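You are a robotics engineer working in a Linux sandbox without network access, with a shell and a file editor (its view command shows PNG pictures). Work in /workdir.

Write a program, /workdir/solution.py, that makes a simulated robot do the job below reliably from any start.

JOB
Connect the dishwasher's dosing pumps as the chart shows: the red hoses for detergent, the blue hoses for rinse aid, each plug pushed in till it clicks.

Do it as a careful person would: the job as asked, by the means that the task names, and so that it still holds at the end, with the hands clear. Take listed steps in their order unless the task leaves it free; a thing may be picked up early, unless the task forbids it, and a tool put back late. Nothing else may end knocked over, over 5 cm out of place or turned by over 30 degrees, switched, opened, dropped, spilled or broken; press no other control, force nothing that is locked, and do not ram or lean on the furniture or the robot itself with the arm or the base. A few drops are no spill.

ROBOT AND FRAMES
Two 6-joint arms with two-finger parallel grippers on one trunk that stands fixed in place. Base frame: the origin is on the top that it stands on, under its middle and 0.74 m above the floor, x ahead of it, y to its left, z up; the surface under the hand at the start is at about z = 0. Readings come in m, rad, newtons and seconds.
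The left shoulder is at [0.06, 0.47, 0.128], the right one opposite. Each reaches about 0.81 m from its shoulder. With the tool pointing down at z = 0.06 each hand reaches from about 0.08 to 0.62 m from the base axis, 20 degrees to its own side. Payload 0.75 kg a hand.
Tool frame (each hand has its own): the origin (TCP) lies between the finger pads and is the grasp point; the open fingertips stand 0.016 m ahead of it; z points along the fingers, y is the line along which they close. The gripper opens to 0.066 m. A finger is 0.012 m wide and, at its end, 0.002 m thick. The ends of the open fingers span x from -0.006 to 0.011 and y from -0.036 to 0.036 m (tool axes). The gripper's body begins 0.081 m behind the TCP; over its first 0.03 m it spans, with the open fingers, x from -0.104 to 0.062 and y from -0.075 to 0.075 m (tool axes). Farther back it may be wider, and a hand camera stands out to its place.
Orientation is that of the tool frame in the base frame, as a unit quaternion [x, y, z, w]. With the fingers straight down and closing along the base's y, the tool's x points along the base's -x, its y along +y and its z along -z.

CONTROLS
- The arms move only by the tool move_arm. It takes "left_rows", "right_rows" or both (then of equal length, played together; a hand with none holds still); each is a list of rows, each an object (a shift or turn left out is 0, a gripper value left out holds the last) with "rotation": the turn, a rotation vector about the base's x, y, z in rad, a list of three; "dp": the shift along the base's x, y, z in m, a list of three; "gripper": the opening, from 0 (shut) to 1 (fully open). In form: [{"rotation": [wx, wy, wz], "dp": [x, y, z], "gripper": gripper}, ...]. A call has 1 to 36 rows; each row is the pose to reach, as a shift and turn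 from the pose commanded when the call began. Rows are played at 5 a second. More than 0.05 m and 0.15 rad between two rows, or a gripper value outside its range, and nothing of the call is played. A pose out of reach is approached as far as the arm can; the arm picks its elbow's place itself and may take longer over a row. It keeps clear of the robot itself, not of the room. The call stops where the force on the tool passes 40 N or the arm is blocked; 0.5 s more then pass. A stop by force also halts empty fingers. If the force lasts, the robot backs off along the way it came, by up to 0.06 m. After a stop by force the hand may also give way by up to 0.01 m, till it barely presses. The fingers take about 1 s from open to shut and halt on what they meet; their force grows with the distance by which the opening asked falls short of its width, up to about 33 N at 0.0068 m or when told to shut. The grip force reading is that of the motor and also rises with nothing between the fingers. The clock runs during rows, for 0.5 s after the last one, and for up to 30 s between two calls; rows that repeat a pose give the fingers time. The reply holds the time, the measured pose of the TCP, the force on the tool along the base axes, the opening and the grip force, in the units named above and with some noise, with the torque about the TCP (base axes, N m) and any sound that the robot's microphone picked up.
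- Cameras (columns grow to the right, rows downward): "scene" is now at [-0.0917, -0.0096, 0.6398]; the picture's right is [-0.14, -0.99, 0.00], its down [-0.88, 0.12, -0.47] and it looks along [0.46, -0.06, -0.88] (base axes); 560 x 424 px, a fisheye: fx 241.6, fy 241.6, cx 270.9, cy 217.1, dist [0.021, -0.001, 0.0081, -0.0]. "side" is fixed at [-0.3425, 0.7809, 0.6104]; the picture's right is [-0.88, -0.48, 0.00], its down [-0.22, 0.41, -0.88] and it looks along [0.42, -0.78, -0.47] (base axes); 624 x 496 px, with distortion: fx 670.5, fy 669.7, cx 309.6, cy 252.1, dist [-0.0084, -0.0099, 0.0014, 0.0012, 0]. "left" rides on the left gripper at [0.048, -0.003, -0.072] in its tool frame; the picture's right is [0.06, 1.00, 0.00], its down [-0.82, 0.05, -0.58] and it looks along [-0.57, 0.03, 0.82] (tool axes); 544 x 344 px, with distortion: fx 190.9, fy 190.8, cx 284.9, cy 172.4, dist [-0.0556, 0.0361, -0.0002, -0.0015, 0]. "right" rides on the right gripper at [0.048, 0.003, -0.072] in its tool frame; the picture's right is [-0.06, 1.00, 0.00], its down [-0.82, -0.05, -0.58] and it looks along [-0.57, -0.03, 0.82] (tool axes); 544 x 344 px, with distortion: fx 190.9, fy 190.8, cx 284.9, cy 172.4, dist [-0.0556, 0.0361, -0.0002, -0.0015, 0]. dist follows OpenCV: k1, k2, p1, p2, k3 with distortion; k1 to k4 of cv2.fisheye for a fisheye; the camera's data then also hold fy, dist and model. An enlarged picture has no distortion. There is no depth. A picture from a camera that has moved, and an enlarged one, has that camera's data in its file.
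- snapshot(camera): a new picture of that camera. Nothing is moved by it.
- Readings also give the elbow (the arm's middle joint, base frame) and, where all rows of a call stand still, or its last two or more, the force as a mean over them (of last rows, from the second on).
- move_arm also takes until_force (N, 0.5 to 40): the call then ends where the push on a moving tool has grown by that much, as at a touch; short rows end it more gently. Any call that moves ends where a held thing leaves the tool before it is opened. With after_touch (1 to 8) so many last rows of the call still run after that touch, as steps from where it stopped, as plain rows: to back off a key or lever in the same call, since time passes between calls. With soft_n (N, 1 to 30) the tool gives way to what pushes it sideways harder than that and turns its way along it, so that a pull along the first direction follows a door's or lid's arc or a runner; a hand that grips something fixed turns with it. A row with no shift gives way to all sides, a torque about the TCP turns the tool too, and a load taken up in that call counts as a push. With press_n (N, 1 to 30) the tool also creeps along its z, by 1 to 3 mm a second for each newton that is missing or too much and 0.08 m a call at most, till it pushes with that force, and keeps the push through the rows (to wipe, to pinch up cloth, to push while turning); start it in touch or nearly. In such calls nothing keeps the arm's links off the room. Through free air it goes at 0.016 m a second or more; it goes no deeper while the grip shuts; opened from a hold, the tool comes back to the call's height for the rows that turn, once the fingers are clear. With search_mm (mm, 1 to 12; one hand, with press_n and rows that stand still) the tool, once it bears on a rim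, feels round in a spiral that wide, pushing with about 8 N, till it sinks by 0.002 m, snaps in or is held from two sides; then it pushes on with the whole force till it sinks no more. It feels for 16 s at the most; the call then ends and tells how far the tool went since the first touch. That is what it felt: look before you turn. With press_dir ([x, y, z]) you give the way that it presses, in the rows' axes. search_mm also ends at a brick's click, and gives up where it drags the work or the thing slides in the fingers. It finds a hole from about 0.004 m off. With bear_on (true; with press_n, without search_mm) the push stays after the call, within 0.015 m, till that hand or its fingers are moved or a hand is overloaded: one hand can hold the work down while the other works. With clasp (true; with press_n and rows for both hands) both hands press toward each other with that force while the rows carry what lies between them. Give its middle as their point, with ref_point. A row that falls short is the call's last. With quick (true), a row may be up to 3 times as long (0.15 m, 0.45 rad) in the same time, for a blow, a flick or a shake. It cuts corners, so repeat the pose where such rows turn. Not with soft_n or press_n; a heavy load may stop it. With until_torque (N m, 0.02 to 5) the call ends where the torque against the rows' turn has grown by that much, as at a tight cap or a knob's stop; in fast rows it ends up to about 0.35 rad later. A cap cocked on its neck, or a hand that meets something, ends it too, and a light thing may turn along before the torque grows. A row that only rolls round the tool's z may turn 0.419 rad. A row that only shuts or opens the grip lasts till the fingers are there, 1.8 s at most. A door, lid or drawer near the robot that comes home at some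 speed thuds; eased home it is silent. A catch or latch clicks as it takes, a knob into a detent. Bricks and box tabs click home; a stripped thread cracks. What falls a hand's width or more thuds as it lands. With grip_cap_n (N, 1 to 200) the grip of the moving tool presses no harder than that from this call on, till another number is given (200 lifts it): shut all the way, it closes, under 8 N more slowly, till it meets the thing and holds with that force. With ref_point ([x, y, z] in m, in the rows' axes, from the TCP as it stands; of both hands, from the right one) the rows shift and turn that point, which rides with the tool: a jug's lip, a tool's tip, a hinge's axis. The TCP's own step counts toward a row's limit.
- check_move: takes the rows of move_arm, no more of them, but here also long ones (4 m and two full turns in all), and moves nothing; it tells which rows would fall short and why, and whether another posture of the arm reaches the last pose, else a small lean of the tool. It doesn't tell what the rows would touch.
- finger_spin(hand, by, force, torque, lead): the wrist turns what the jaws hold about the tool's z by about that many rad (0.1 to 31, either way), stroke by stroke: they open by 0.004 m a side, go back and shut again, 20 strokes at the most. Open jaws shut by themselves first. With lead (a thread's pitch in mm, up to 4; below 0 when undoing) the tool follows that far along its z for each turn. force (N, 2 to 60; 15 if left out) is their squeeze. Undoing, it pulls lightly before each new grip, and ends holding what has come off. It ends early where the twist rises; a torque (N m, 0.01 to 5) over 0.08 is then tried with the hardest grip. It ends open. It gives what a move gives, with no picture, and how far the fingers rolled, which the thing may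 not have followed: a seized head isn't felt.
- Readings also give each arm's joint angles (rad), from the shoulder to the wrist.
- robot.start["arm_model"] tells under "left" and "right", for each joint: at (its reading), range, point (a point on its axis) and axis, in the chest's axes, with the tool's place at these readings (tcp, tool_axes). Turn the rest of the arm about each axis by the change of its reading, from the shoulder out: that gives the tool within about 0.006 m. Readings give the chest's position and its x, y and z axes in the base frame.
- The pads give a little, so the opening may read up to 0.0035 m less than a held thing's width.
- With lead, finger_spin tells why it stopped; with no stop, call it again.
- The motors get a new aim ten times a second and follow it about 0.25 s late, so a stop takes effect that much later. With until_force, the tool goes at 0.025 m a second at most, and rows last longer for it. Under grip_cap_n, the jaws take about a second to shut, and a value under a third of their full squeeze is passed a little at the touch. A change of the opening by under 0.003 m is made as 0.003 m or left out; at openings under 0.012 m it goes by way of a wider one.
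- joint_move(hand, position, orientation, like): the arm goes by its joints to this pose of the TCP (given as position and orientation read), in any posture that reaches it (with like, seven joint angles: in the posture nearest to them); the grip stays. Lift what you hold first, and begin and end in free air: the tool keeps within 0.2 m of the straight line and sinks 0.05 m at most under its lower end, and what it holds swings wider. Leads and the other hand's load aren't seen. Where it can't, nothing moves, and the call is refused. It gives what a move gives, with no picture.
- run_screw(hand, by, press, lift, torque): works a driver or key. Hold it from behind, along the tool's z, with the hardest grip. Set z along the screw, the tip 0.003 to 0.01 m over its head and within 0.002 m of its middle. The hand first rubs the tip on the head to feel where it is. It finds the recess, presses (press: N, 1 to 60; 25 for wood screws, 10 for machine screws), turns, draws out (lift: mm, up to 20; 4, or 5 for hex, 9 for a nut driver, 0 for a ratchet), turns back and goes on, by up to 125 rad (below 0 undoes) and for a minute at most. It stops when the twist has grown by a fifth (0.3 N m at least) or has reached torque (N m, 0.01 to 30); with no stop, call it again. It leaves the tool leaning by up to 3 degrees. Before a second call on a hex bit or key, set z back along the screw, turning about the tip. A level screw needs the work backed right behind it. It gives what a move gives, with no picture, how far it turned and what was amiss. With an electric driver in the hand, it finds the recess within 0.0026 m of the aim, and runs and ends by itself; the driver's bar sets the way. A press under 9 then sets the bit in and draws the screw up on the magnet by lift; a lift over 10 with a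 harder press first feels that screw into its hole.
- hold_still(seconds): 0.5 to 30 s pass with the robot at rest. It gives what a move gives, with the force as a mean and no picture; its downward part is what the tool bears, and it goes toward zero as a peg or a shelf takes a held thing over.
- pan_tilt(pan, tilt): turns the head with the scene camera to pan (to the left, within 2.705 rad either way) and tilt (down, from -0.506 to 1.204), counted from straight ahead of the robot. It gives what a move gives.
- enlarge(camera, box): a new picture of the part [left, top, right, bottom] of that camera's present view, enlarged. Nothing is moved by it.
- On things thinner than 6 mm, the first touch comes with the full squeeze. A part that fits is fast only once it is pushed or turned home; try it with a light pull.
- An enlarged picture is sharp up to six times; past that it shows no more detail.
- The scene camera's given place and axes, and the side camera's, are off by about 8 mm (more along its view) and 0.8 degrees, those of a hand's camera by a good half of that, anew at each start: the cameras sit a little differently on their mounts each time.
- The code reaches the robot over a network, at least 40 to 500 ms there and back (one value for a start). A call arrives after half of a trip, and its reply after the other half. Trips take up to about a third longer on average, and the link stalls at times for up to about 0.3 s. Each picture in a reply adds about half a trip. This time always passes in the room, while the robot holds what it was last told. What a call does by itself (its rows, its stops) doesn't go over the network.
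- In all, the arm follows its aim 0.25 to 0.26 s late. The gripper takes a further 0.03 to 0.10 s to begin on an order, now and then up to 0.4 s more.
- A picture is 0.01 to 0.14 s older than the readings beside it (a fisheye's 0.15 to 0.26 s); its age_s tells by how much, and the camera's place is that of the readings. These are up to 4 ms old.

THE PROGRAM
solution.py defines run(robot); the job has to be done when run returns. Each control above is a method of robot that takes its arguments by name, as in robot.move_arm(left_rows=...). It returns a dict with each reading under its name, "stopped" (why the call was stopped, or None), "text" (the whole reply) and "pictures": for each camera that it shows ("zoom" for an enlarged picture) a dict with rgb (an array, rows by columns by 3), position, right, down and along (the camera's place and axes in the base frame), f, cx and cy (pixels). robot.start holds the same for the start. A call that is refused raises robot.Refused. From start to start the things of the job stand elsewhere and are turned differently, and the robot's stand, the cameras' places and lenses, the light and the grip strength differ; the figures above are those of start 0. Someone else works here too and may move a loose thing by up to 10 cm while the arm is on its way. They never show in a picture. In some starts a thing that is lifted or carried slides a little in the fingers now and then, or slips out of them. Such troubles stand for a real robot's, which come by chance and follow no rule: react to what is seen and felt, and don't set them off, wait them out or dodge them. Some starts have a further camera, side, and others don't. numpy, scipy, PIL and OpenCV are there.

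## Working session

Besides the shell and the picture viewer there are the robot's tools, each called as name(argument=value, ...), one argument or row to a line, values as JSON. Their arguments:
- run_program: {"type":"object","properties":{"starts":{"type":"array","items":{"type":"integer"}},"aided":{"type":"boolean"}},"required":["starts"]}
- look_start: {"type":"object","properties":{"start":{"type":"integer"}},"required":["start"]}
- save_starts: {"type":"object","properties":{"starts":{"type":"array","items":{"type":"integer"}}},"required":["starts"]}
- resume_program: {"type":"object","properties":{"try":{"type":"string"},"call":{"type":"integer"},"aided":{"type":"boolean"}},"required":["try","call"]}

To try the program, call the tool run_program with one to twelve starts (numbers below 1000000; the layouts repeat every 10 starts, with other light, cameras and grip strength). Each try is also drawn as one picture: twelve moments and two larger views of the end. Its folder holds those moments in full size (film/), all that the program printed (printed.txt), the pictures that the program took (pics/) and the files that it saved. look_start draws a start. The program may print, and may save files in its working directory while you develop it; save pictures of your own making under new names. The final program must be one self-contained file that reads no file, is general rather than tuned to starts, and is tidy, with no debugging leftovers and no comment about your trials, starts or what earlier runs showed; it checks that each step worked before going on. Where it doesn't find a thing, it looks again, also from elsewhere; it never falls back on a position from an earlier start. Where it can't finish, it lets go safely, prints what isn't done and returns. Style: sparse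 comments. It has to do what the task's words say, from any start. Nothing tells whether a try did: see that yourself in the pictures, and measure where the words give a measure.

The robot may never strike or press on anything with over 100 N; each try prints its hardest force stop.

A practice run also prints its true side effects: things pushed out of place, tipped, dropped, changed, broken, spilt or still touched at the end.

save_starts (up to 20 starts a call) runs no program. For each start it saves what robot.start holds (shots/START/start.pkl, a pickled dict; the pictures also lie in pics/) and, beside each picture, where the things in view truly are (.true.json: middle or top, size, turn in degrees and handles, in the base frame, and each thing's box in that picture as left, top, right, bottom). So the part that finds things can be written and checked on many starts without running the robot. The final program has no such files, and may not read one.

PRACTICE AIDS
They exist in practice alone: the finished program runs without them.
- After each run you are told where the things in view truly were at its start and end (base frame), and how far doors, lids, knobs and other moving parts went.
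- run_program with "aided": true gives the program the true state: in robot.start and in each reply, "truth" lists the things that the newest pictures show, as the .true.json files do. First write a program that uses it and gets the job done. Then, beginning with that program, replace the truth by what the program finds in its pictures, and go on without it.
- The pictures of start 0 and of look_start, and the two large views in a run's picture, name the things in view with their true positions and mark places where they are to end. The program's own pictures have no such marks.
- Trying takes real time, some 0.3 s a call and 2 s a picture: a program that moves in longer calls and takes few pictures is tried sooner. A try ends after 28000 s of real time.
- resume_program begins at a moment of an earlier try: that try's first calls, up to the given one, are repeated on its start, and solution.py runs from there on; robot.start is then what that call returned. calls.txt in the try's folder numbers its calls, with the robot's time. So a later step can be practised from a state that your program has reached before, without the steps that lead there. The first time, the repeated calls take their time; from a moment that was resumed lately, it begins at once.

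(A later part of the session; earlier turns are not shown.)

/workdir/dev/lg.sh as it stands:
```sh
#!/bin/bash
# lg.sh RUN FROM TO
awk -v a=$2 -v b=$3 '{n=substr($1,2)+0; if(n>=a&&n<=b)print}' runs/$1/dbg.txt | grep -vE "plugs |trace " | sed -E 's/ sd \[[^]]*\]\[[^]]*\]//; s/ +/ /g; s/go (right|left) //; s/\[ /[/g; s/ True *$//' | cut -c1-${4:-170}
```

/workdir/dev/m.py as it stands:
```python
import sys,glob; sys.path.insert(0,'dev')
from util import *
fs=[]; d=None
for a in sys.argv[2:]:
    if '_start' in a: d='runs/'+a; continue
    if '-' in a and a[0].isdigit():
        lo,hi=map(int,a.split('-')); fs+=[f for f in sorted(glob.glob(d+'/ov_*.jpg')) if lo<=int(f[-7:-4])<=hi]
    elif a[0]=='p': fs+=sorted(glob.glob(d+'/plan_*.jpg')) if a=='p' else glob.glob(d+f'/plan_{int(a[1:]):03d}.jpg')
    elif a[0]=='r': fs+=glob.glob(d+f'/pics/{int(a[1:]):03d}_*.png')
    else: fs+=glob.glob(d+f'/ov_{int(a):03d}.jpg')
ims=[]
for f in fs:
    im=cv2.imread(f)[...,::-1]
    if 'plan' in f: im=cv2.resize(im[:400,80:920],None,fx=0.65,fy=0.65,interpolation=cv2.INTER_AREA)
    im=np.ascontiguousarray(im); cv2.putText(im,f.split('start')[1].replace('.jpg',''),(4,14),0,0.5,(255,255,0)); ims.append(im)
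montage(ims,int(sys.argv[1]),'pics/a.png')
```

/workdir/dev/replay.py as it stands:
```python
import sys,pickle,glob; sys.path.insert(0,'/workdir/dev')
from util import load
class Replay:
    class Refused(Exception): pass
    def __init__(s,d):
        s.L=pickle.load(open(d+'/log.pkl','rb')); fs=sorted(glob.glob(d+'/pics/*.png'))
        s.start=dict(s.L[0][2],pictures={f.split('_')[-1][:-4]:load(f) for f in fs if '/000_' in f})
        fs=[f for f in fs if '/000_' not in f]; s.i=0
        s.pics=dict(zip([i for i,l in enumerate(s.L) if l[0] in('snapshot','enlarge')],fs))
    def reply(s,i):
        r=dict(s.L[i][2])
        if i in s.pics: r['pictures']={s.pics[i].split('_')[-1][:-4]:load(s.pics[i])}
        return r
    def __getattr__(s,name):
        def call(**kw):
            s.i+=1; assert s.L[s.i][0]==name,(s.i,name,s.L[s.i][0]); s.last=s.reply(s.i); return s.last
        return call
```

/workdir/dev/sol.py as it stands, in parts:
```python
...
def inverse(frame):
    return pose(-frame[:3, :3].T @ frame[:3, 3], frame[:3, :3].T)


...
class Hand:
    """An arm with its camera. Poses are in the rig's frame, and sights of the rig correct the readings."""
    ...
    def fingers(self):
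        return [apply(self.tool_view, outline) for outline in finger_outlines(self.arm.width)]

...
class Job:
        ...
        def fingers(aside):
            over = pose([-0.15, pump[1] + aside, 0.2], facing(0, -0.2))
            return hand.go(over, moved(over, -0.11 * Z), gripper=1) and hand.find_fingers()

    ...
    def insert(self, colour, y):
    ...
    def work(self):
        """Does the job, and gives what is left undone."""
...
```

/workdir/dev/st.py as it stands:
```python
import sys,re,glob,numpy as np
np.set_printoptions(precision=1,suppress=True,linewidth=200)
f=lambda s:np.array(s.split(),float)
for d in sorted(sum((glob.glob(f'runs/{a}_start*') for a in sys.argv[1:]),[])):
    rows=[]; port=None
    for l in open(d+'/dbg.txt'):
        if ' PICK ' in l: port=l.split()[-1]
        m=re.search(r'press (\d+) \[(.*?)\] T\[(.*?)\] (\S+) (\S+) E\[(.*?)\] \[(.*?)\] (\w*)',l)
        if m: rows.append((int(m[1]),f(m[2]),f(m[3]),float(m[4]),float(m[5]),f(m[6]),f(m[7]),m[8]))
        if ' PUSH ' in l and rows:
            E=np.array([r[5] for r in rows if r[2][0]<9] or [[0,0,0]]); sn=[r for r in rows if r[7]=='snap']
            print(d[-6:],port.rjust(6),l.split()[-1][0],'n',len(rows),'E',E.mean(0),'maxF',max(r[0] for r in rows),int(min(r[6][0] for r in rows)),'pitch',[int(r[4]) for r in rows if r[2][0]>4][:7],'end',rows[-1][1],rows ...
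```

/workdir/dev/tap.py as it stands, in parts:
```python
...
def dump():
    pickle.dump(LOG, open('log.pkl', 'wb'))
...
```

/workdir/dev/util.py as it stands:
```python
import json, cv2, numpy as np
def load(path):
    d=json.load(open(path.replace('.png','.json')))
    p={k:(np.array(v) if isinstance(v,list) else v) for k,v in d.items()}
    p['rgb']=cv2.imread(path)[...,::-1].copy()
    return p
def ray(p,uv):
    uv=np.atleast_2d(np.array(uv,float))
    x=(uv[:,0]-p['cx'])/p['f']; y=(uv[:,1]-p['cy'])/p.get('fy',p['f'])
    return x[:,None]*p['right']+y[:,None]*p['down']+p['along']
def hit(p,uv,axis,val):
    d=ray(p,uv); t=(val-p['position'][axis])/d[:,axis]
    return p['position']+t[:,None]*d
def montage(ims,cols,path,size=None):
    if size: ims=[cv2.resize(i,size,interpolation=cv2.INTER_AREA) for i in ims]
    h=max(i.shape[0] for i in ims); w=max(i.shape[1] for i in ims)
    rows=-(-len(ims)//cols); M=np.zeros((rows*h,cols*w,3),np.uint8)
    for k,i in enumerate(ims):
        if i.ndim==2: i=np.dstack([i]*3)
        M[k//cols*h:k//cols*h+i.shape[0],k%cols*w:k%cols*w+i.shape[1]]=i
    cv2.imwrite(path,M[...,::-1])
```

View /workdir/pics/a.png

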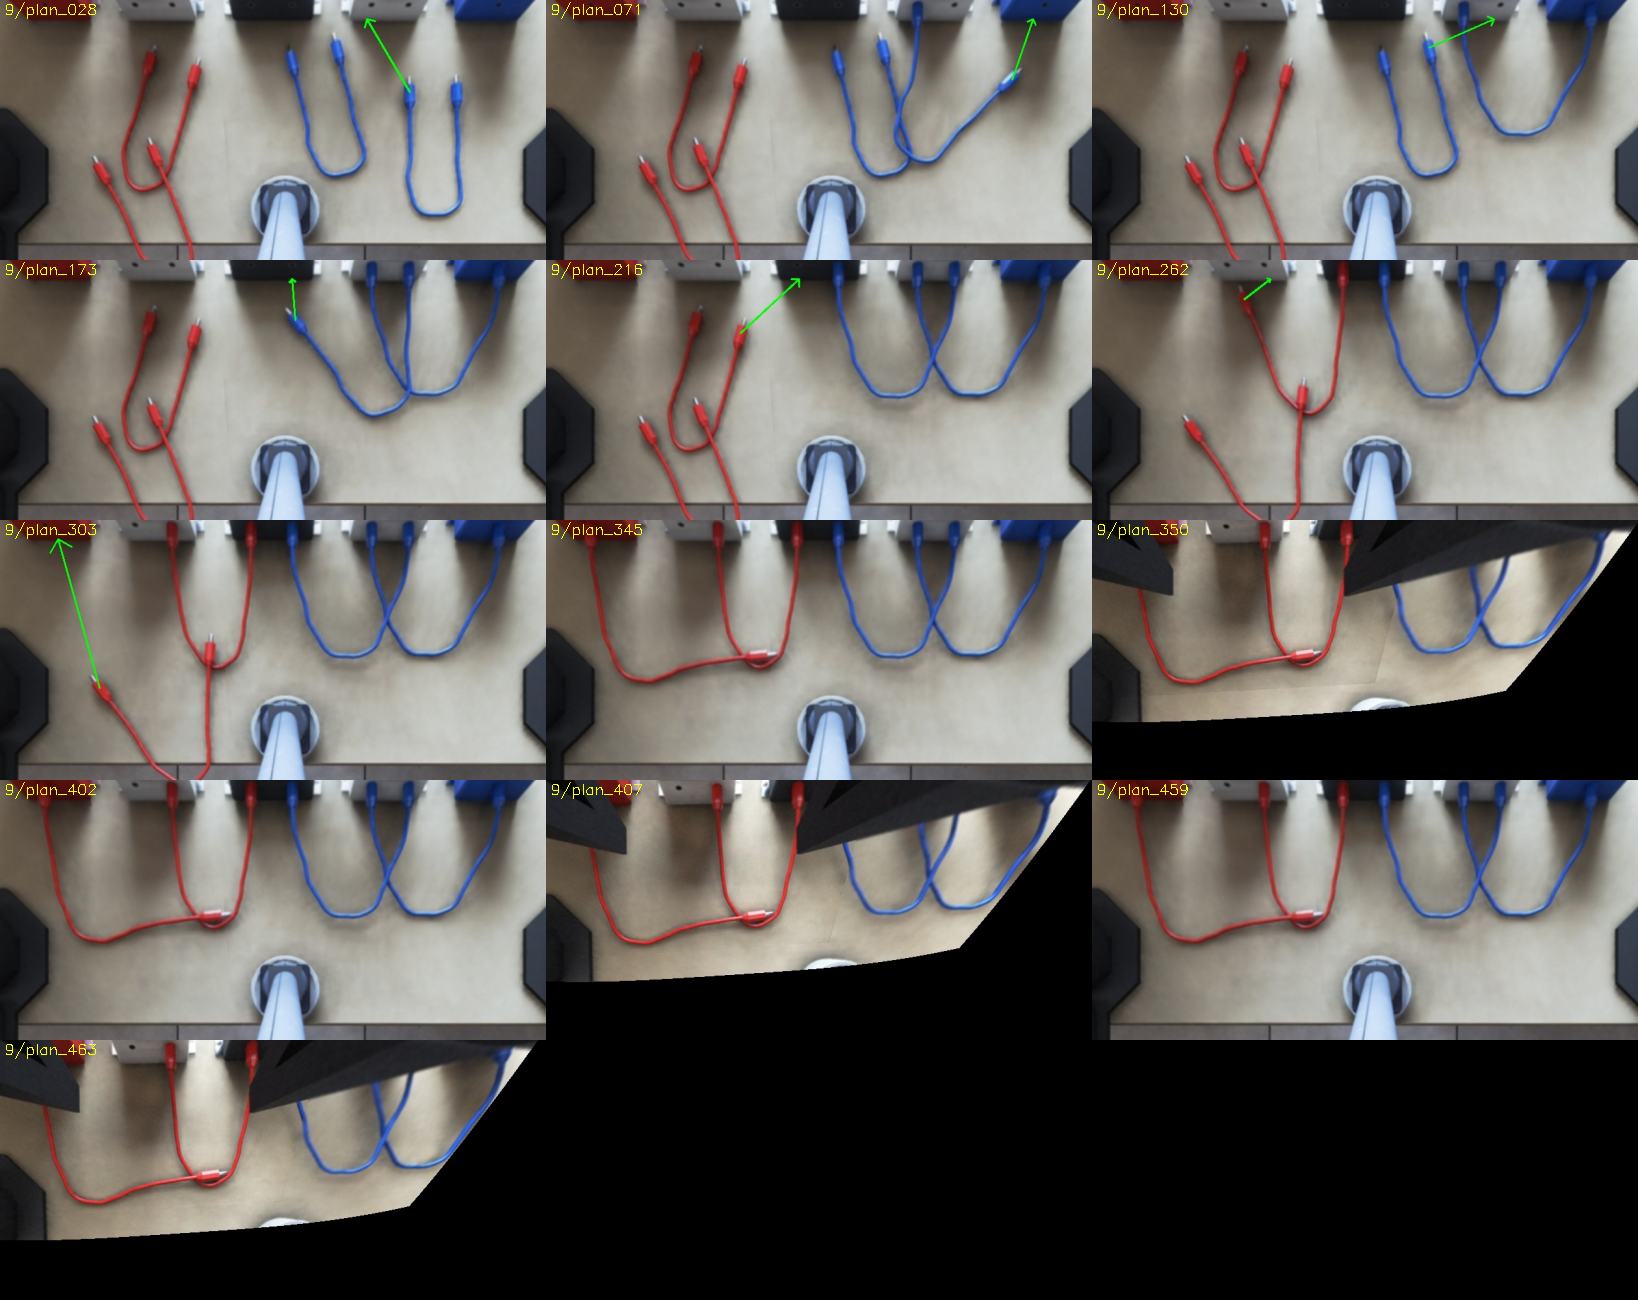

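```bash
cd /workdir && python3 dev/m.py 3 023_start9 467 468 486 494 495 513; python3 - <<'E'
import cv2
a=cv2.imread('/workdir/pics/a.png'); p=cv2.imread('/workdir/runs/023_start9/plan_345.jpg')[130:270,380:560]
p=cv2.resize(p,None,fx=3,fy=3,interpolation=cv2.INTER_CUBIC)[:344,:540]
import numpy as np
b=np.zeros((344,a.shape[1],3),'u1'); b[:p.shape[0],:p.shape[1]]=p; cv2.imwrite('/workdir/pics/a.png',np.vstack([a,b]))
E
dev/lg.sh 023_start9 464 468
```

```text
[464] reaches True [-19.7 330. 52.6][0. 
[464] HOLD [0. -35. 0.]
[466] [-37.7 330. 74.6] miss [-0.3 -1.1 0.8] F [0.7 -0.9 -8.6]
[467] rig True [4.8 16.9 -2.1 -12. 56.4 22.6] (share 0.59 n 63) 
[468] plug None (share 0.16 n 49)
[468] SECURE 0.33 False
```

View /workdir/pics/a.png

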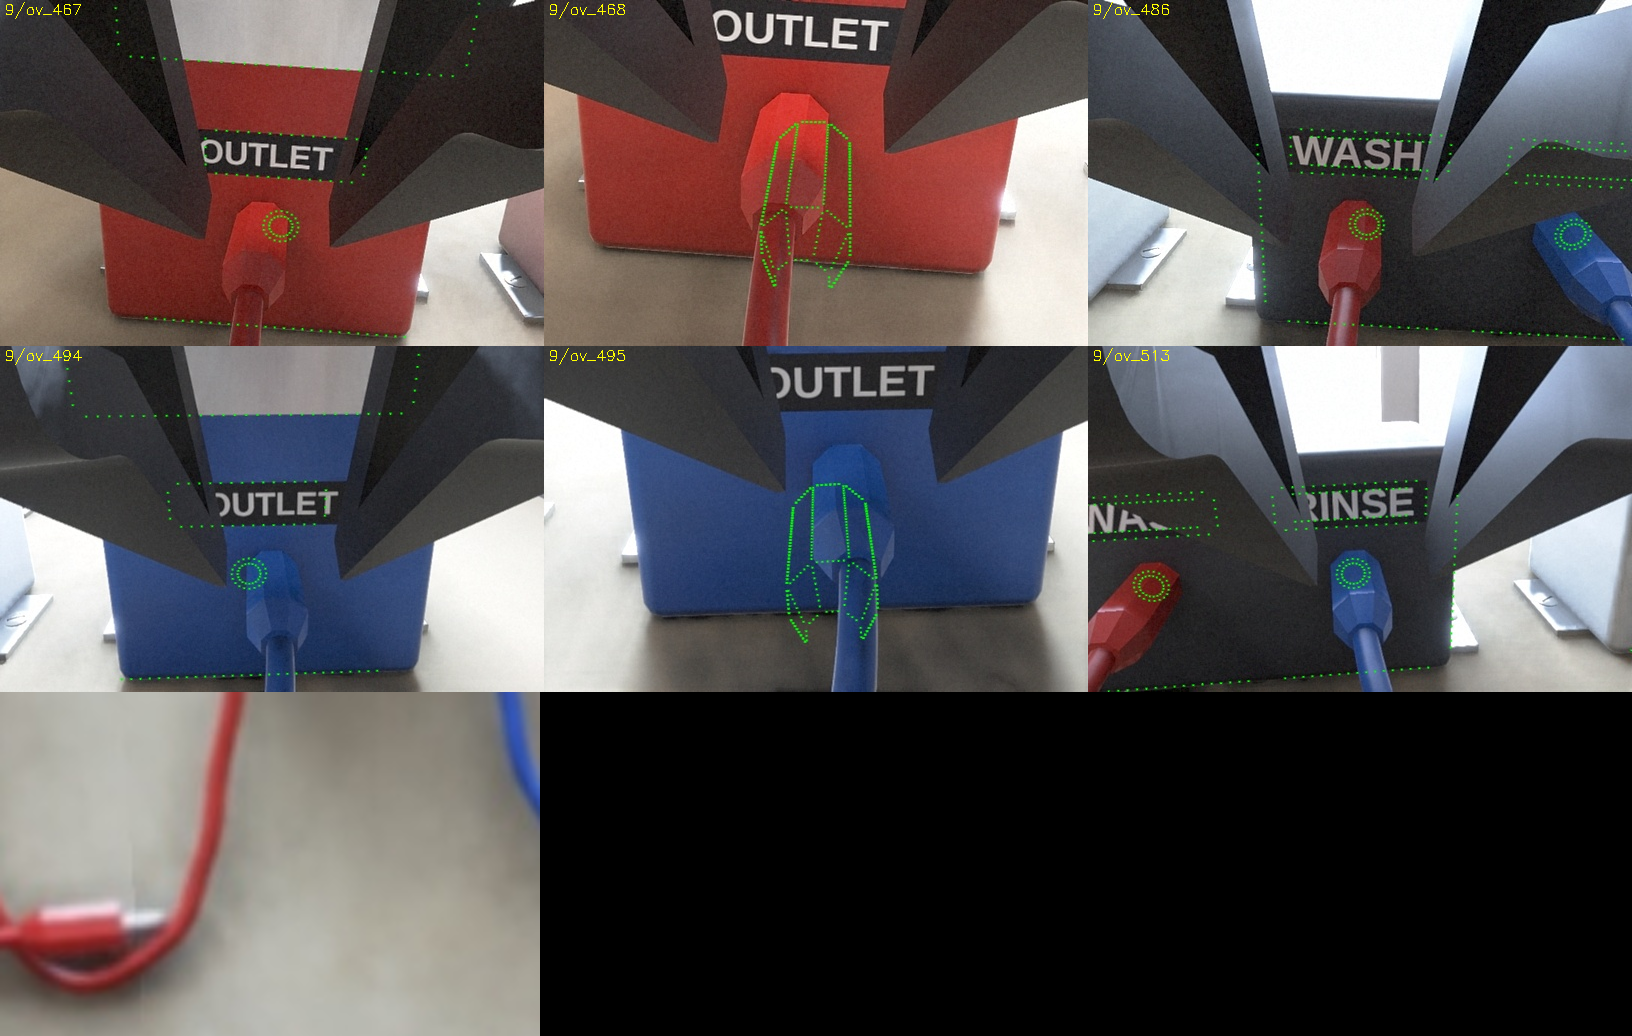

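```bash
cd /workdir && python3 dev/st.py 023; python3 - <<'E'
import pickle,numpy as np
for s,y in ((0,-0.179),(6,0.35)):
    L=pickle.load(open(f'runs/023_start{s}/log.pkl','rb')); last=None
    for i,(n,kw,r) in enumerate(L):
        for t in r.get('truth',[]):
            if 'plug' in t['name'] and abs(t['centre'][1]-y)<0.004 and t['centre'][2]>0.03:
                k=(t['centre'],t['yaw'],t['tilt'])
                if k!=last and t['centre'][0]>(0.283 if s==0 else 0.233): print(s,i,k,r.get('heard',''))
                last=k
E
```

```text
start0   0.33 T n 14 E [-0.1 -0.1  1. ] maxF 16 -24 pitch [1, 1, 1, 1, 1, 1, 1] end [13.7  0.   1.2] 14.0
start0  0.199 T n 14 E [0.1 0.1 1.1] maxF 24 -22 pitch [1, 1, 1, 1, 1, -1, 0] end [14.4  0.2  2.2] 14.0
start0   0.03 T n 14 E [1.4 0.2 1. ] maxF 18 -21 pitch [1, 0, 0, 0, 0, 0, 0] end [15.4  0.3  1. ] 14.0
start0  0.145 T n 15 E [0.3 0.  1.8] maxF 20 -21 pitch [1, 2, 1, 1, 1, 1, 2] end [14.2 -0.   1. ] 14.0
start0  -0.33 F n 9 E [-0.2 -0.1  0.7] maxF 10 -14 pitch [] end [ 2.9 -0.3  1. ] 3.0
start0  -0.33 T n 16 E [-0.2  0.   0.4] maxF 12 -17 pitch [1, 1, 1, 1, 1, 1, 1] end [13.5 -0.4  0.4] 14.0
start0 -0.145 T n 17 E [-0.   0.2  0.5] maxF 22 -22 pitch [1, 1, 1, 1, 1, 1, 1] end [13.8 -0.1  1. ] 14.0
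start0 -0.199 T n 13 E [ 0.4 -0.3  0.6] maxF 18 -19 pitch [1, 1, 1, 1, 1, 1, 1] end [13.9 -0.5  0.4] 13.0
start0  -0.03 T n 15 E [ 0.5 -0.2  0.4] maxF 20 -19 pitch [0, 0, 0, 0, 0, -1, -1] end [14.4 -0.4  0.9] 14.0
start5  0.199 T n 16 E [ 1.   0.8 -0.2] maxF 18 -22 pitch [-1, -1, -1, -1, -1, -1] end [15.2  0.9  0.6] 14.0
start5   0.33 F n 14 E [ 2.4  1.2 -1.1] maxF 22 -20 pitch [-5, -4] end [10.9  1.   0.8] 8.0
start5   0.33 F n 9 E [ 1.6  0.4 -1.6] maxF 10 -18 pitch [] end [ 2.4 -0.3  0. ] 1.0
start5   0.33 F n 16 E [ 2.6  0.7 -1.4] maxF 26 -37 pitch [-4, -5, -5, -4, -4, -4, -4] end [12.2  0.9  0.1] 10.0
start5   0.33 F n 9 E [ 1.6 -0.5 -1.8] maxF 10 -10 pitch [] end [ 2.8 -0.3 -0.5] 1.0
start5   0.33 F n 10 E [ 2.5  0.6 -1.6] maxF 10 -19 pitch [] end [ 2.4 -2.2 -0.4] 0.0
start5   0.33 F n 9 E [ 2.7  0.8 -1.1] maxF 10 -13 pitch [] end [2.8 0.2 1.9] 0.0
start5   0.33 F n 16 E [ 2.5  0.5 -1.4] maxF 28 -38 pitch [-3, -3, -3, -4, -4, -4, -4] end [12.5  0.9 -0.6] 10.0
start5   0.33 F n 15 E [ 1.7  0.3 -1.7] maxF 28 -35 pitch [-1, -1, -2, -2, -2, -2, -2] end [12.5  0.8 -0.4] 11.0
start5   0.33 F n 9 E [0. 0. 0.] maxF 28 -28 pitch [-1, -2, -2, -2, -2, -2, -3] end [11.2 -1.6 -0.3] 12.0
start5   0.33 T n 7 E [0. 0. 0.] maxF 20 -27 pitch [-1, -1, -1, -2, -2, -4, -4] end [13.   0.2 -0.4] 14.0
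start5   0.03 T n 13 E [ 0.7  0.3 -1.2] maxF 20 -24 pitch [-2, -2, -2, -3, -2, -2, -2] end [14.5  0.7 -0.7] 14.0
start5  0.145 T n 15 E [-0.6  0.  -0.3] maxF 24 -22 pitch [0, -1, -1, -1, -1, -1, -2] end [13.4  0.7  0.1] 14.0
start5  -0.03 T n 14 E [ 0.2 -0.4 -0. ] maxF 20 -22 pitch [0, 0, 0, 0, 0, 0, 0] end [14.3 -0.8  0.1] 14.0
start5 -0.199 T n 17 E [ 1.9 -0.8  0.4] maxF 22 -20 pitch [1, 1, 1, 1, 1, -1, -1] end [15.7 -1.   1.3] 14.0
start5 -0.145 F n 8 E [0.  0.2 0.7] maxF 10 -10 pitch [] end [ 3.1 -0.   0.6] 3.0
start5 -0.145 T n 18 E [ 0.1 -0.   0.5] maxF 24 -22 pitch [1, 1, 1, 1, 1, 1, -1] end [14.4 -0.6  1.3] 14.0
start5  -0.33 T n 14 E [ 0.9 -1.3  0.9] maxF 24 -33 pitch [2, 2, 2, 2, 3, 3, 3] end [15.3 -1.2  0.6] 14.0
start6  -0.03 T n 12 E [ 0.2 -0.6  1. ] maxF 20 -21 pitch [1, 1, 1, 1, 0, 0] end [14.2 -0.   1. ] 14.0
start6 -0.199 T n 14 E [-0.9 -0.6  1.5] maxF 18 -17 pitch [1, 1, 1, 1, 1, 1] end [13.  -0.1  1.3] 14.0
start6   0.03 T n 14 E [0.4 0.5 0.9] maxF 22 -23 pitch [0, -1, 0, 0, 0, 0, 0] end [14.5  1.1  0.9] 14.0
start6  0.145 T n 13 E [-1.1  0.1  1.1] maxF 20 -18 pitch [1, 1, 1, 1, 1, 1, 1] end [12.9  0.4  1.2] 14.0
start6   0.33 T n 15 E [-0.7  1.2  1.6] maxF 16 -15 pitch [1, 1, 1, 1, 1, 1, 1] end [12.   1.3  1.1] 13.0
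start6  0.199 T n 14 E [0.3 0.2 1.8] maxF 14 -21 pitch [1, 2, 2, 1, 1, 1, 1] end [14.2  0.4  1.1] 14.0
start6  -0.33 T n 13 E [-0.7 -0.3  1.5] maxF 18 -21 pitch [2, 2, 2, 2, 2, 2, 2] end [12.9  0.2  0.3] 14.0
start6 -0.145 T n 16 E [-0.9 -0.1  1.1] maxF 20 -19 pitch [1, 1, 1, 1, 1, 1, 1] end [12.9 -0.1  1.9] 14.0
start9 -0.145 T n 17 E [-0.1  0.9  0.7] maxF 22 -23 pitch [0, 0, 0, 0, 0, 0, -1] end [14.1  0.8  1.1] 14.0
start9  -0.33 F n 8 E [0.3 0.7 0.5] maxF 10 -14 pitch [] end [3.2 0.6 0.8] 3.0
start9  -0.33 T n 15 E [0.8 0.  0.7] maxF 14 -24 pitch [0, 0, 0, 0, 0, 0, 0] end [14.7 -0.   1.3] 14.0
start9 -0.199 T n 16 E [0.6 0.3 0.8] maxF 22 -20 pitch [1, 1, 1, 1, 1, -1, -1] end [14.7  0.2  1.9] 14.0
start9  -0.03 T n 14 E [2.6 0.  1. ] maxF 20 -21 pitch [0, 0, 0, 0, 0, 0] end [16.7  0.1  1.6] 14.0
start9   0.03 T n 17 E [ 1.  -0.2  0.7] maxF 18 -20 pitch [0, 0, 0, 0, 0, 0, 0] end [15.1  0.   1.1] 14.0
start9  0.145 T n 13 E [-0.4 -0.2  1.9] maxF 18 -16 pitch [2, 1, 1, 1, 1, 2, 2] end [13.3 -0.1  1. ] 14.0
start9   0.33 T n 16 E [-0.3 -0.3  1.4] maxF 22 -25 pitch [1, 1, 1, 1, 1, 1, -1] end [13.3 -0.1  2.2] 14.0
0 326 ([0.284, -0.179, 0.04], -91.0, 91) 
0 327 ([0.285, -0.179, 0.04], -91.0, 91) 
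0 329 ([0.289, -0.179, 0.04], -91.0, 91) snap
6 216 ([0.234, 0.35, 0.04], -90.0, 91) 
6 217 ([0.235, 0.35, 0.04], -90.0, 91) 
6 218 ([0.236, 0.35, 0.04], -89.0, 91) 
6 219 ([0.237, 0.35, 0.04], -90.0, 91) 
6 220 ([0.238, 0.35, 0.04], -90.0, 91) snap
6 221 ([0.239, 0.35, 0.04], -90.0, 91) 
```

```bash
cd /workdir && dev/lg.sh 023_start5 70 135 200
```

```text
[70] TASKS [(-3.0, 0.0, 'r', '[-30. 283.]', 0.33), (0.2, 0.0, 'r', '[-45. 13.]', 0.03), (0.22, 0.0, 'r', '[-39. 85.]', 0.145), (0.25, 0.0, 'b', '[-48. -35.]', -0.03), (0.26, 0.0, 'b', '[-44. -104.]', 
[71] reaches True [-39.5 281. 19.2][-15. 
[71] HOLD [0. -35. 0.]
[72] [-39.5 281. 49.2] miss [1.5 3. 0.3] F [-0.1 -1. 7.1]
[73] plug [-31.8 282.7 8.2][-6.5 -0. 9.6]truth [0.267, 0.302, 0.008] 11.0 90 (share 0.90 n 310)
[74] [-41.5 282.4 26. ] miss [-0.2 -0.4 -0.6] F [-2.3 -2.9 5.7]
[75] plug [-34.2 282.2 7.1][-6.6 0.3 9.3]truth [0.267, 0.302, 0.008] 11.0 90 (share 0.91 n 284)
[76] [-43.8 282. 18.9] miss [-0.2 1.6 -1. ] F [-2.8 -3.2 8.6]
[77] [-43.8 282. 18.9] miss [0.7 -1.7 1.1] F [-0.5 8. -0.1]
[78] [-43.8 282. 18.9] miss [-0.4 0.3 -0.6] F [0.6 -1.2 6.1]
[80] plug [-34.2 283.7 6.9][-5.8 0.4 9.2]truth [0.266, 0.303, 0.008] 10.0 90 (share 0.73 n 228)
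[80] grip True 0.0136 [-9.4 -0.1 -5.9] [0.3 -0.2 0.2] 0.73
[80] PICK True [-30. 283. 7.4][0. 0. 12.] 0.33
[81] [-79.4 275.8 21.7] miss [1.7 1.1 -1.4] F [4.2 -9.9 -7.7] True tip [-43. -48.5 -31.7]
[82] reaches True [-59.1 330. 52.6][0. 
[83] [-59.1 330. 52.6] miss [-1.9 0.1 2.1] F [-1.9 0.1 7. ] True tip [-26. -0. 2.7]
[84] plug [-50.6 329.4 43.5][-0.5 0.4 0.1]truth [0.248, 0.347, 0.042] 1.0 90 (share 0.74 n 232)
[84] grip True 0.0136 [-9.5 -0.1 -5.9] [0.3 -0.2 0.3] 0.74
[85] rig True [20.1 12.4 -5.8 -17.4 18.8 49.3] (share 0.61 n 52) tip [-25.7 -1.9 1.8]
[87] [-49.1 330. 52.6] miss [-0.1 0.7 -0.8] F [-2.2 -1.8 6.8] True tip [-14.2 0.9 -0.1]
[88] plug [-38.9 330.8 40.3][0.1 0.3 0.2]truth [0.259, 0.35, 0.041] 1.0 89 (share 0.70 n 221)
[88] grip True 0.0136 [-9.6 -0.1 -5.9] [0.2 -0.3 0.3] 0.70
[89] rig True [19.5 12. -5.6 -19.2 16.6 50.3] (share 0.66 n 53) tip [-15.6 0.9 0.3]
[93] [-38.2 329.9 52.6] miss [-0.9 1.2 -1.4] F [3.1 -9.6 -1.3] True tip [-3.9 1.1 -0.6]
[94] press 0 [-1.8 -1.1 0.7] T[-4. -2. 2.] 1 -1 E[2.2 0.8 -1.3] [-2.6 10.2 -0.3] 
[95] press 0 [-0.8 -0.9 0.6] T[-3. -2. 2.] 1 -1 E[2.2 1. -1.4] [1.9 -9.9 -3.3] 
[96] press 0 [-0. -1. 1.2] T[-2. -2. 2.] 1 -1 E[2. 0.9 -0.8] [-0.4 -2. -7.7] 
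[97] press 2 [1.1 -0.2 1.6] T[-1. -1. 3.] 0 -1 E[2.1 0.9 -1.3] [-4. 3.7 -0.1] 
[98] press 2 [2.6 1.3 1.4] T[0. -0. 3.] 1 -1 E[2.6 1.2 -1.5] [-11.2 5.2 2.4] 
[99] press 2 [3.2 0.7 0.7] T[1. -1. 2.] 2 -1 E[2.2 1.4 -1.1] [-14.4 4.4 1.3] 
[100] press 4 [3.9 0.8 0. ] T[2. -1. 1.] 1 -1 E[1.9 1.7 -0.9] [-5.2 1.7 -0.6] 
[101] press 6 [5. 1.3 -0.5] T[2. -1. 1.] 2 -1 E[3. 1.8 -1.3] [-11.1 4.6 -0.8] 
[102] press 6 [5.3 1.2 -0.5] T[3. -0. 1.] 1 -1 E[2.3 1. -1.3] [-8.5 -0.3 -7.1] 
[103] press 10 [5.6 1.2 -0.5] T[3. -0. 1.] 2 -2 E[2.6 0.9 -1.3] [-2.7 -3.4 -10. ] 
[104] press 14 [6.1 1.6 -0.7] T[4. -0. 1.] 1 -2 E[2.1 1.6 -1.4] [-7.9 -2.9 -13.2] 
[105] press 18 [6.6 1.6 -0.1] T[4. -0. 1.] 2 -3 E[2.6 1.4 -0.9] [-10.9 3.6 -12.5] 
[106] press 22 [9.6 1.7 1. ] T[7. -0. 2.] 3 -5 E[2.6 1.4 -0.9] [-20.9 10.6 -1.7] 
[107] press 22 [10.9 1. 0.8] T[8. -1. 1.] 4 -4 E[2.9 1.5 -0.1] [4.4 -1.2 -1.3] stopped in row 3 (left hand): the force on the tool passed its limit at 40 N (the readings are from after the stop); the 
[108] PUSH False
[112] [-49.2 329.9 52.6] miss [-0.3 1.7 -1.1] F [-4.6 0.4 3.6] True tip [-14.4 1.8 -0.5]
[113] plug [-39.5 331.6 39.6][0.1 3.5 0.2]truth [0.259, 0.351, 0.04] 2.0 86 (share 0.67 n 209)
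[113] grip True 0.0136 [-9. -0.1 -5.8] [-0.1 2.7 0.5] 0.67
[114] rig True [19.5 11.9 -5.9 -20.5 14.7 51.3] (share 0.66 n 60) tip [-15.6 1.7 -2. ]
[118] [-38.6 329.9 52.6] miss [-0.7 0.3 -0.9] F [-3.3 -1.9 6.4] True tip [-3.8 0.5 -0.2]
[119] press 0 [-2.3 -0.6 1.3] T[-4. -1. 3.] 0 -1 E[1.7 0.5 -1.8] [4.5 -6.8 -6.9] 
[120] press 0 [-0.4 -1.5 2. ] T[-2. -1. 3.] 0 0 E[1.6 -0.3 -1.1] [-7.8 4.5 1.8] 
[121] press 0 [1.5 0. 2.2] T[0. -0. 4.] 0 -1 E[1.5 0.2 -1.9] [-7.4 6.5 -1. ] 
[122] press 0 [1.9 -0.2 1.7] T[0. -1. 3.] 1 -1 E[1.9 0.9 -1.3] [-13.3 6.2 4.9] 
[123] press 2 [1.7 -0.6 0.6] T[0. -1. 2.] 1 0 E[1.7 0.3 -1.3] [-18.1 7. 4.5] 
[124] press 4 [2.1 -0.5 0.4] T[0. -1. 2.] 0 0 E[2.1 0.4 -1.5] [-11.3 8.8 -2.9] 
[125] press 6 [2.3 -0.5 0.1] T[1. -1. 2.] 0 -1 E[1.3 0.5 -1.7] [-14.9 10.1 -4.1] 
[126] press 8 [2.3 -0.5 0.1] T[1. -1. 2.] 1 -1 E[1.3 0.5 -1.7] [-6.5 0. -1. ] 
[127] press 10 [2.4 -0.3 0. ] T[1. -1. 2.] 1 -1 E[1.4 0.6 -1.8] [-12.4 -3.1 1. ] 
[128] PUSH False
[131] [-49.6 330.7 52.7] miss [-0.7 0.1 -0. ] F [5.1 -10.1 -4.6] True tip [-14.7 0.9 1. ]
[132] plug [-39.6 330.8 41.7][-0.3 -0.4 -0.1]truth [0.259, 0.351, 0.042] 0.0 89 (share 0.34 n 109)
[132] grip True 0.0136 [-9. -0.1 -5.8] [-0.2 2.3 0.3] 0.34
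[133] rig True [20.1 12.1 -6.1 -20.9 12.6 51.9] (share 0.73 n 54) tip [-15.1 1.2 1.7]
```

```bash
cd /workdir && python3 dev/m.py 2 023_start5 88 89 52 53 && python3 -c "
import cv2;a=cv2.imread('pics/a.png');cv2.imwrite('pics/a.png',cv2.resize(a,None,fx=1.6,fy=1.6,interpolation=cv2.INTER_CUBIC))"; dev/lg.sh 023_start5 0 55 | grep -E "fingers|rig |RIG|grip"; grep -E "fingers|RIG" runs/023_start[069]/dbg.txt | cut -c1-70
```

```text
[6] HEADRIG True (share 0.71 n 1166)
[9] fingers True (share 0.80 n 194)
[12] rig True [17.5 12.8 -5.8 -6.5 29.8 41. ] (share 0.58 n 416) 
[15] rig True [18.8 12.9 -5.3 -7.3 28.3 52.5] (share 0.70 n 355) 
[19] fingers True (share 0.83 n 184)
[22] rig True [18.5 -16.5 -5. -34.2 77.8 -41.8] (share 0.62 n 440) 
[25] rig True [21.9 -18.2 -4.2 -34.7 74.2 -54.3] (share 0.62 n 358) 
[36] grip True 0.0136 [-8.6 -0.1 -5.4] [0.2 -0.3 -0.2] 0.76
[39] grip True 0.0136 [-8.7 -0.1 -5.4] [0.3 -0.3 -0. ] 0.82
[40] rig True [19.8 14.1 -4.2 -4.2 32.4 42.6] (share 0.81 n 58) tip [-25.6 0.1 -0.6]
[43] grip True 0.0136 [-8.7 -0.1 -5.4] [0.3 -0.3 -0. ] 0.79
[44] rig True [19.7 13.8 -4. -4.7 33.2 41.8] (share 0.71 n 45) tip [-14.8 0.6 1.4]
runs/023_start0/dbg.txt:[6] HEADRIG True (share 0.71 n 1175 sd [0.2 0.
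runs/023_start0/dbg.txt:[9] fingers True (share 0.82 n 179 sd [0.2 0.3
runs/023_start0/dbg.txt:[19] fingers True (share 0.87 n 194 sd [0.2 0.
runs/023_start6/dbg.txt:[6] HEADRIG True (share 0.67 n 1097 sd [0.2 0.
runs/023_start6/dbg.txt:[9] fingers True (share 0.82 n 172 sd [0.1 0.3
runs/023_start6/dbg.txt:[19] fingers True (share 0.82 n 183 sd [0.2 0.
runs/023_start9/dbg.txt:[6] HEADRIG True (share 0.70 n 1154 sd [0.2 0.
runs/023_start9/dbg.txt:[9] fingers True (share 0.82 n 171 sd [0.2 0.3
runs/023_start9/dbg.txt:[19] fingers True (share 0.79 n 175 sd [0.2 0.
```

View /workdir/pics/a.png

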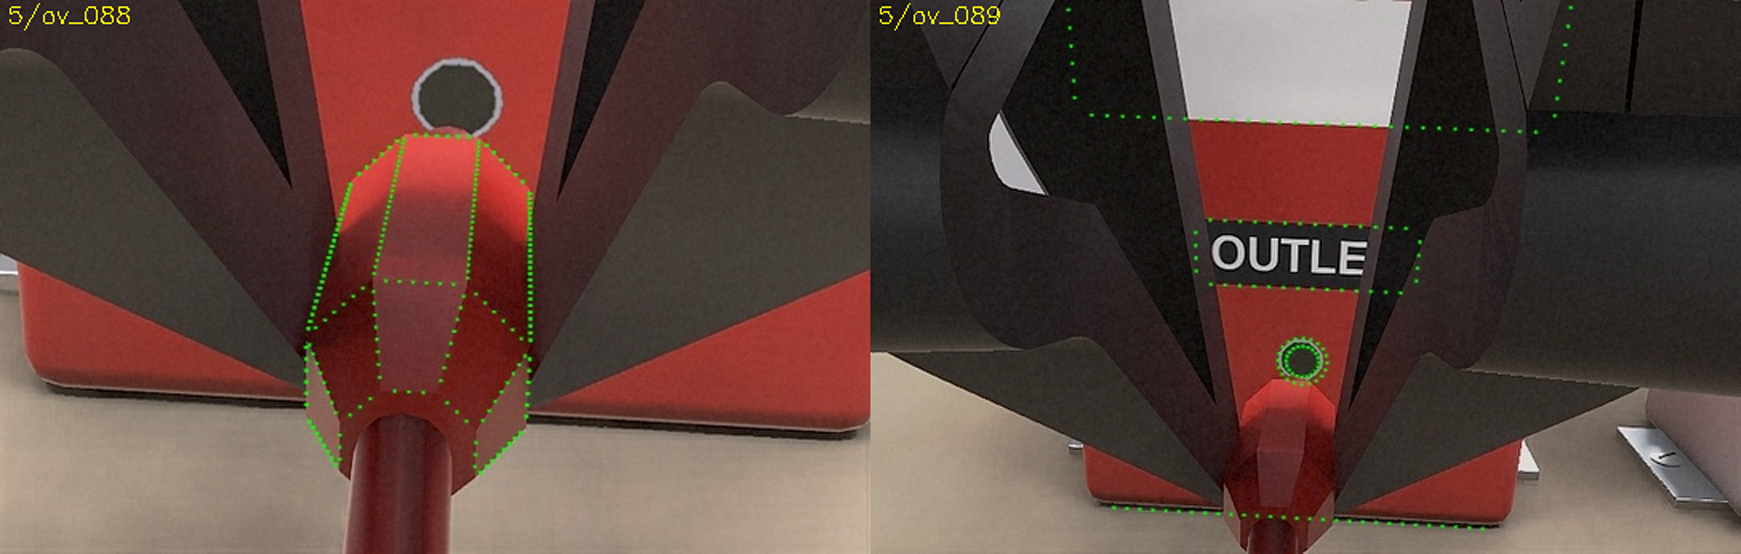

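```bash
cd /workdir && cp dev/sol.py dev/sol023.py && cat > dev/ds.py <<'E'
import sys,pickle,importlib; sys.path.insert(0,'dev')
from replay import *
run=sys.argv[1]; S=importlib.import_module('sol'+run)
fr=S.Hand.find_rig; fp=S.Hand.find_plug
for s in sys.argv[2:]:
    R=Replay(f'runs/{run}_start{s}'); D=[]
    def find_rig(h,pictures,around,doubt):
        d=dict(kind='rig',s=int(s),run=run,i=R.i,files=[R.pics[R.i-k] for k in range(len(pictures))][::-1],prev=R.pics.get(R.i-1),around=around,doubt=doubt,view=h.view,held=h.held,tool_view=h.tool_view,width=h.arm.width,truth=R.last.get('truth'),pose=h.pose,side=h.side,reading=S.inverse(h.rig)@h.arm.tool)
        d['out']=fr(h,pictures,around,doubt); d['after']=h.pose; D.append(d); return d['out']
    def find_plug(h,colour,guess,searches):
        o=fp(h,colour,guess,searches)
        D.append(dict(kind='plug',s=int(s),run=run,i=R.i,file=R.pics[R.i],colour=colour,guess=guess,out=o,view=h.view,held=h.held,tool_view=h.tool_view,width=h.arm.width,truth=R.last.get('truth'),pose=h.pose,fingers=h.fingers())); return o
    S.Hand.find_rig=find_rig; S.Hand.find_plug=find_plug
    try: S.Job(R).work()
    except Exception as e: print('ended',R.i,repr(e))
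    pickle.dump(D,open(f'dev/d{run}_{s}.pkl','wb')); print(s,len(D),R.i,len(R.L))
E
(python3 dev/ds.py 023 0 5 & python3 dev/ds.py 023 6 9; wait)
cat > dev/q7.py <<'E'
import sys,pickle; sys.path.insert(0,'dev')
from util import *
D=sum((pickle.load(open(f'dev/d023_{s}.pkl','rb')) for s in (0,5,6,9)),[])
G=[d for d in D if d['kind']=='rig' and d['held'] is not None]
ims=[]
for s,y in ((0,0.33),(9,-0.33),(0,0.199),(6,-0.145),(9,0.145),(5,-0.199),(6,0.03),(9,-0.03),(5,0.03)):
    d=[d for d in G if d['s']==s and abs(d['around'][1]-y)<1e-4][1]
    ims.append(cv2.resize((255*(load(d['files'][0])['rgb']/255)**0.7).astype('u1')[::-1,::-1],None,fx=1.2,fy=1.2,interpolation=cv2.INTER_CUBIC))
montage(ims,3,'pics/a.png')
E
python3 dev/q7.py
```

```text
6 77 413 414
9 106 516 517
0 79 438 439
5 104 645 646
```

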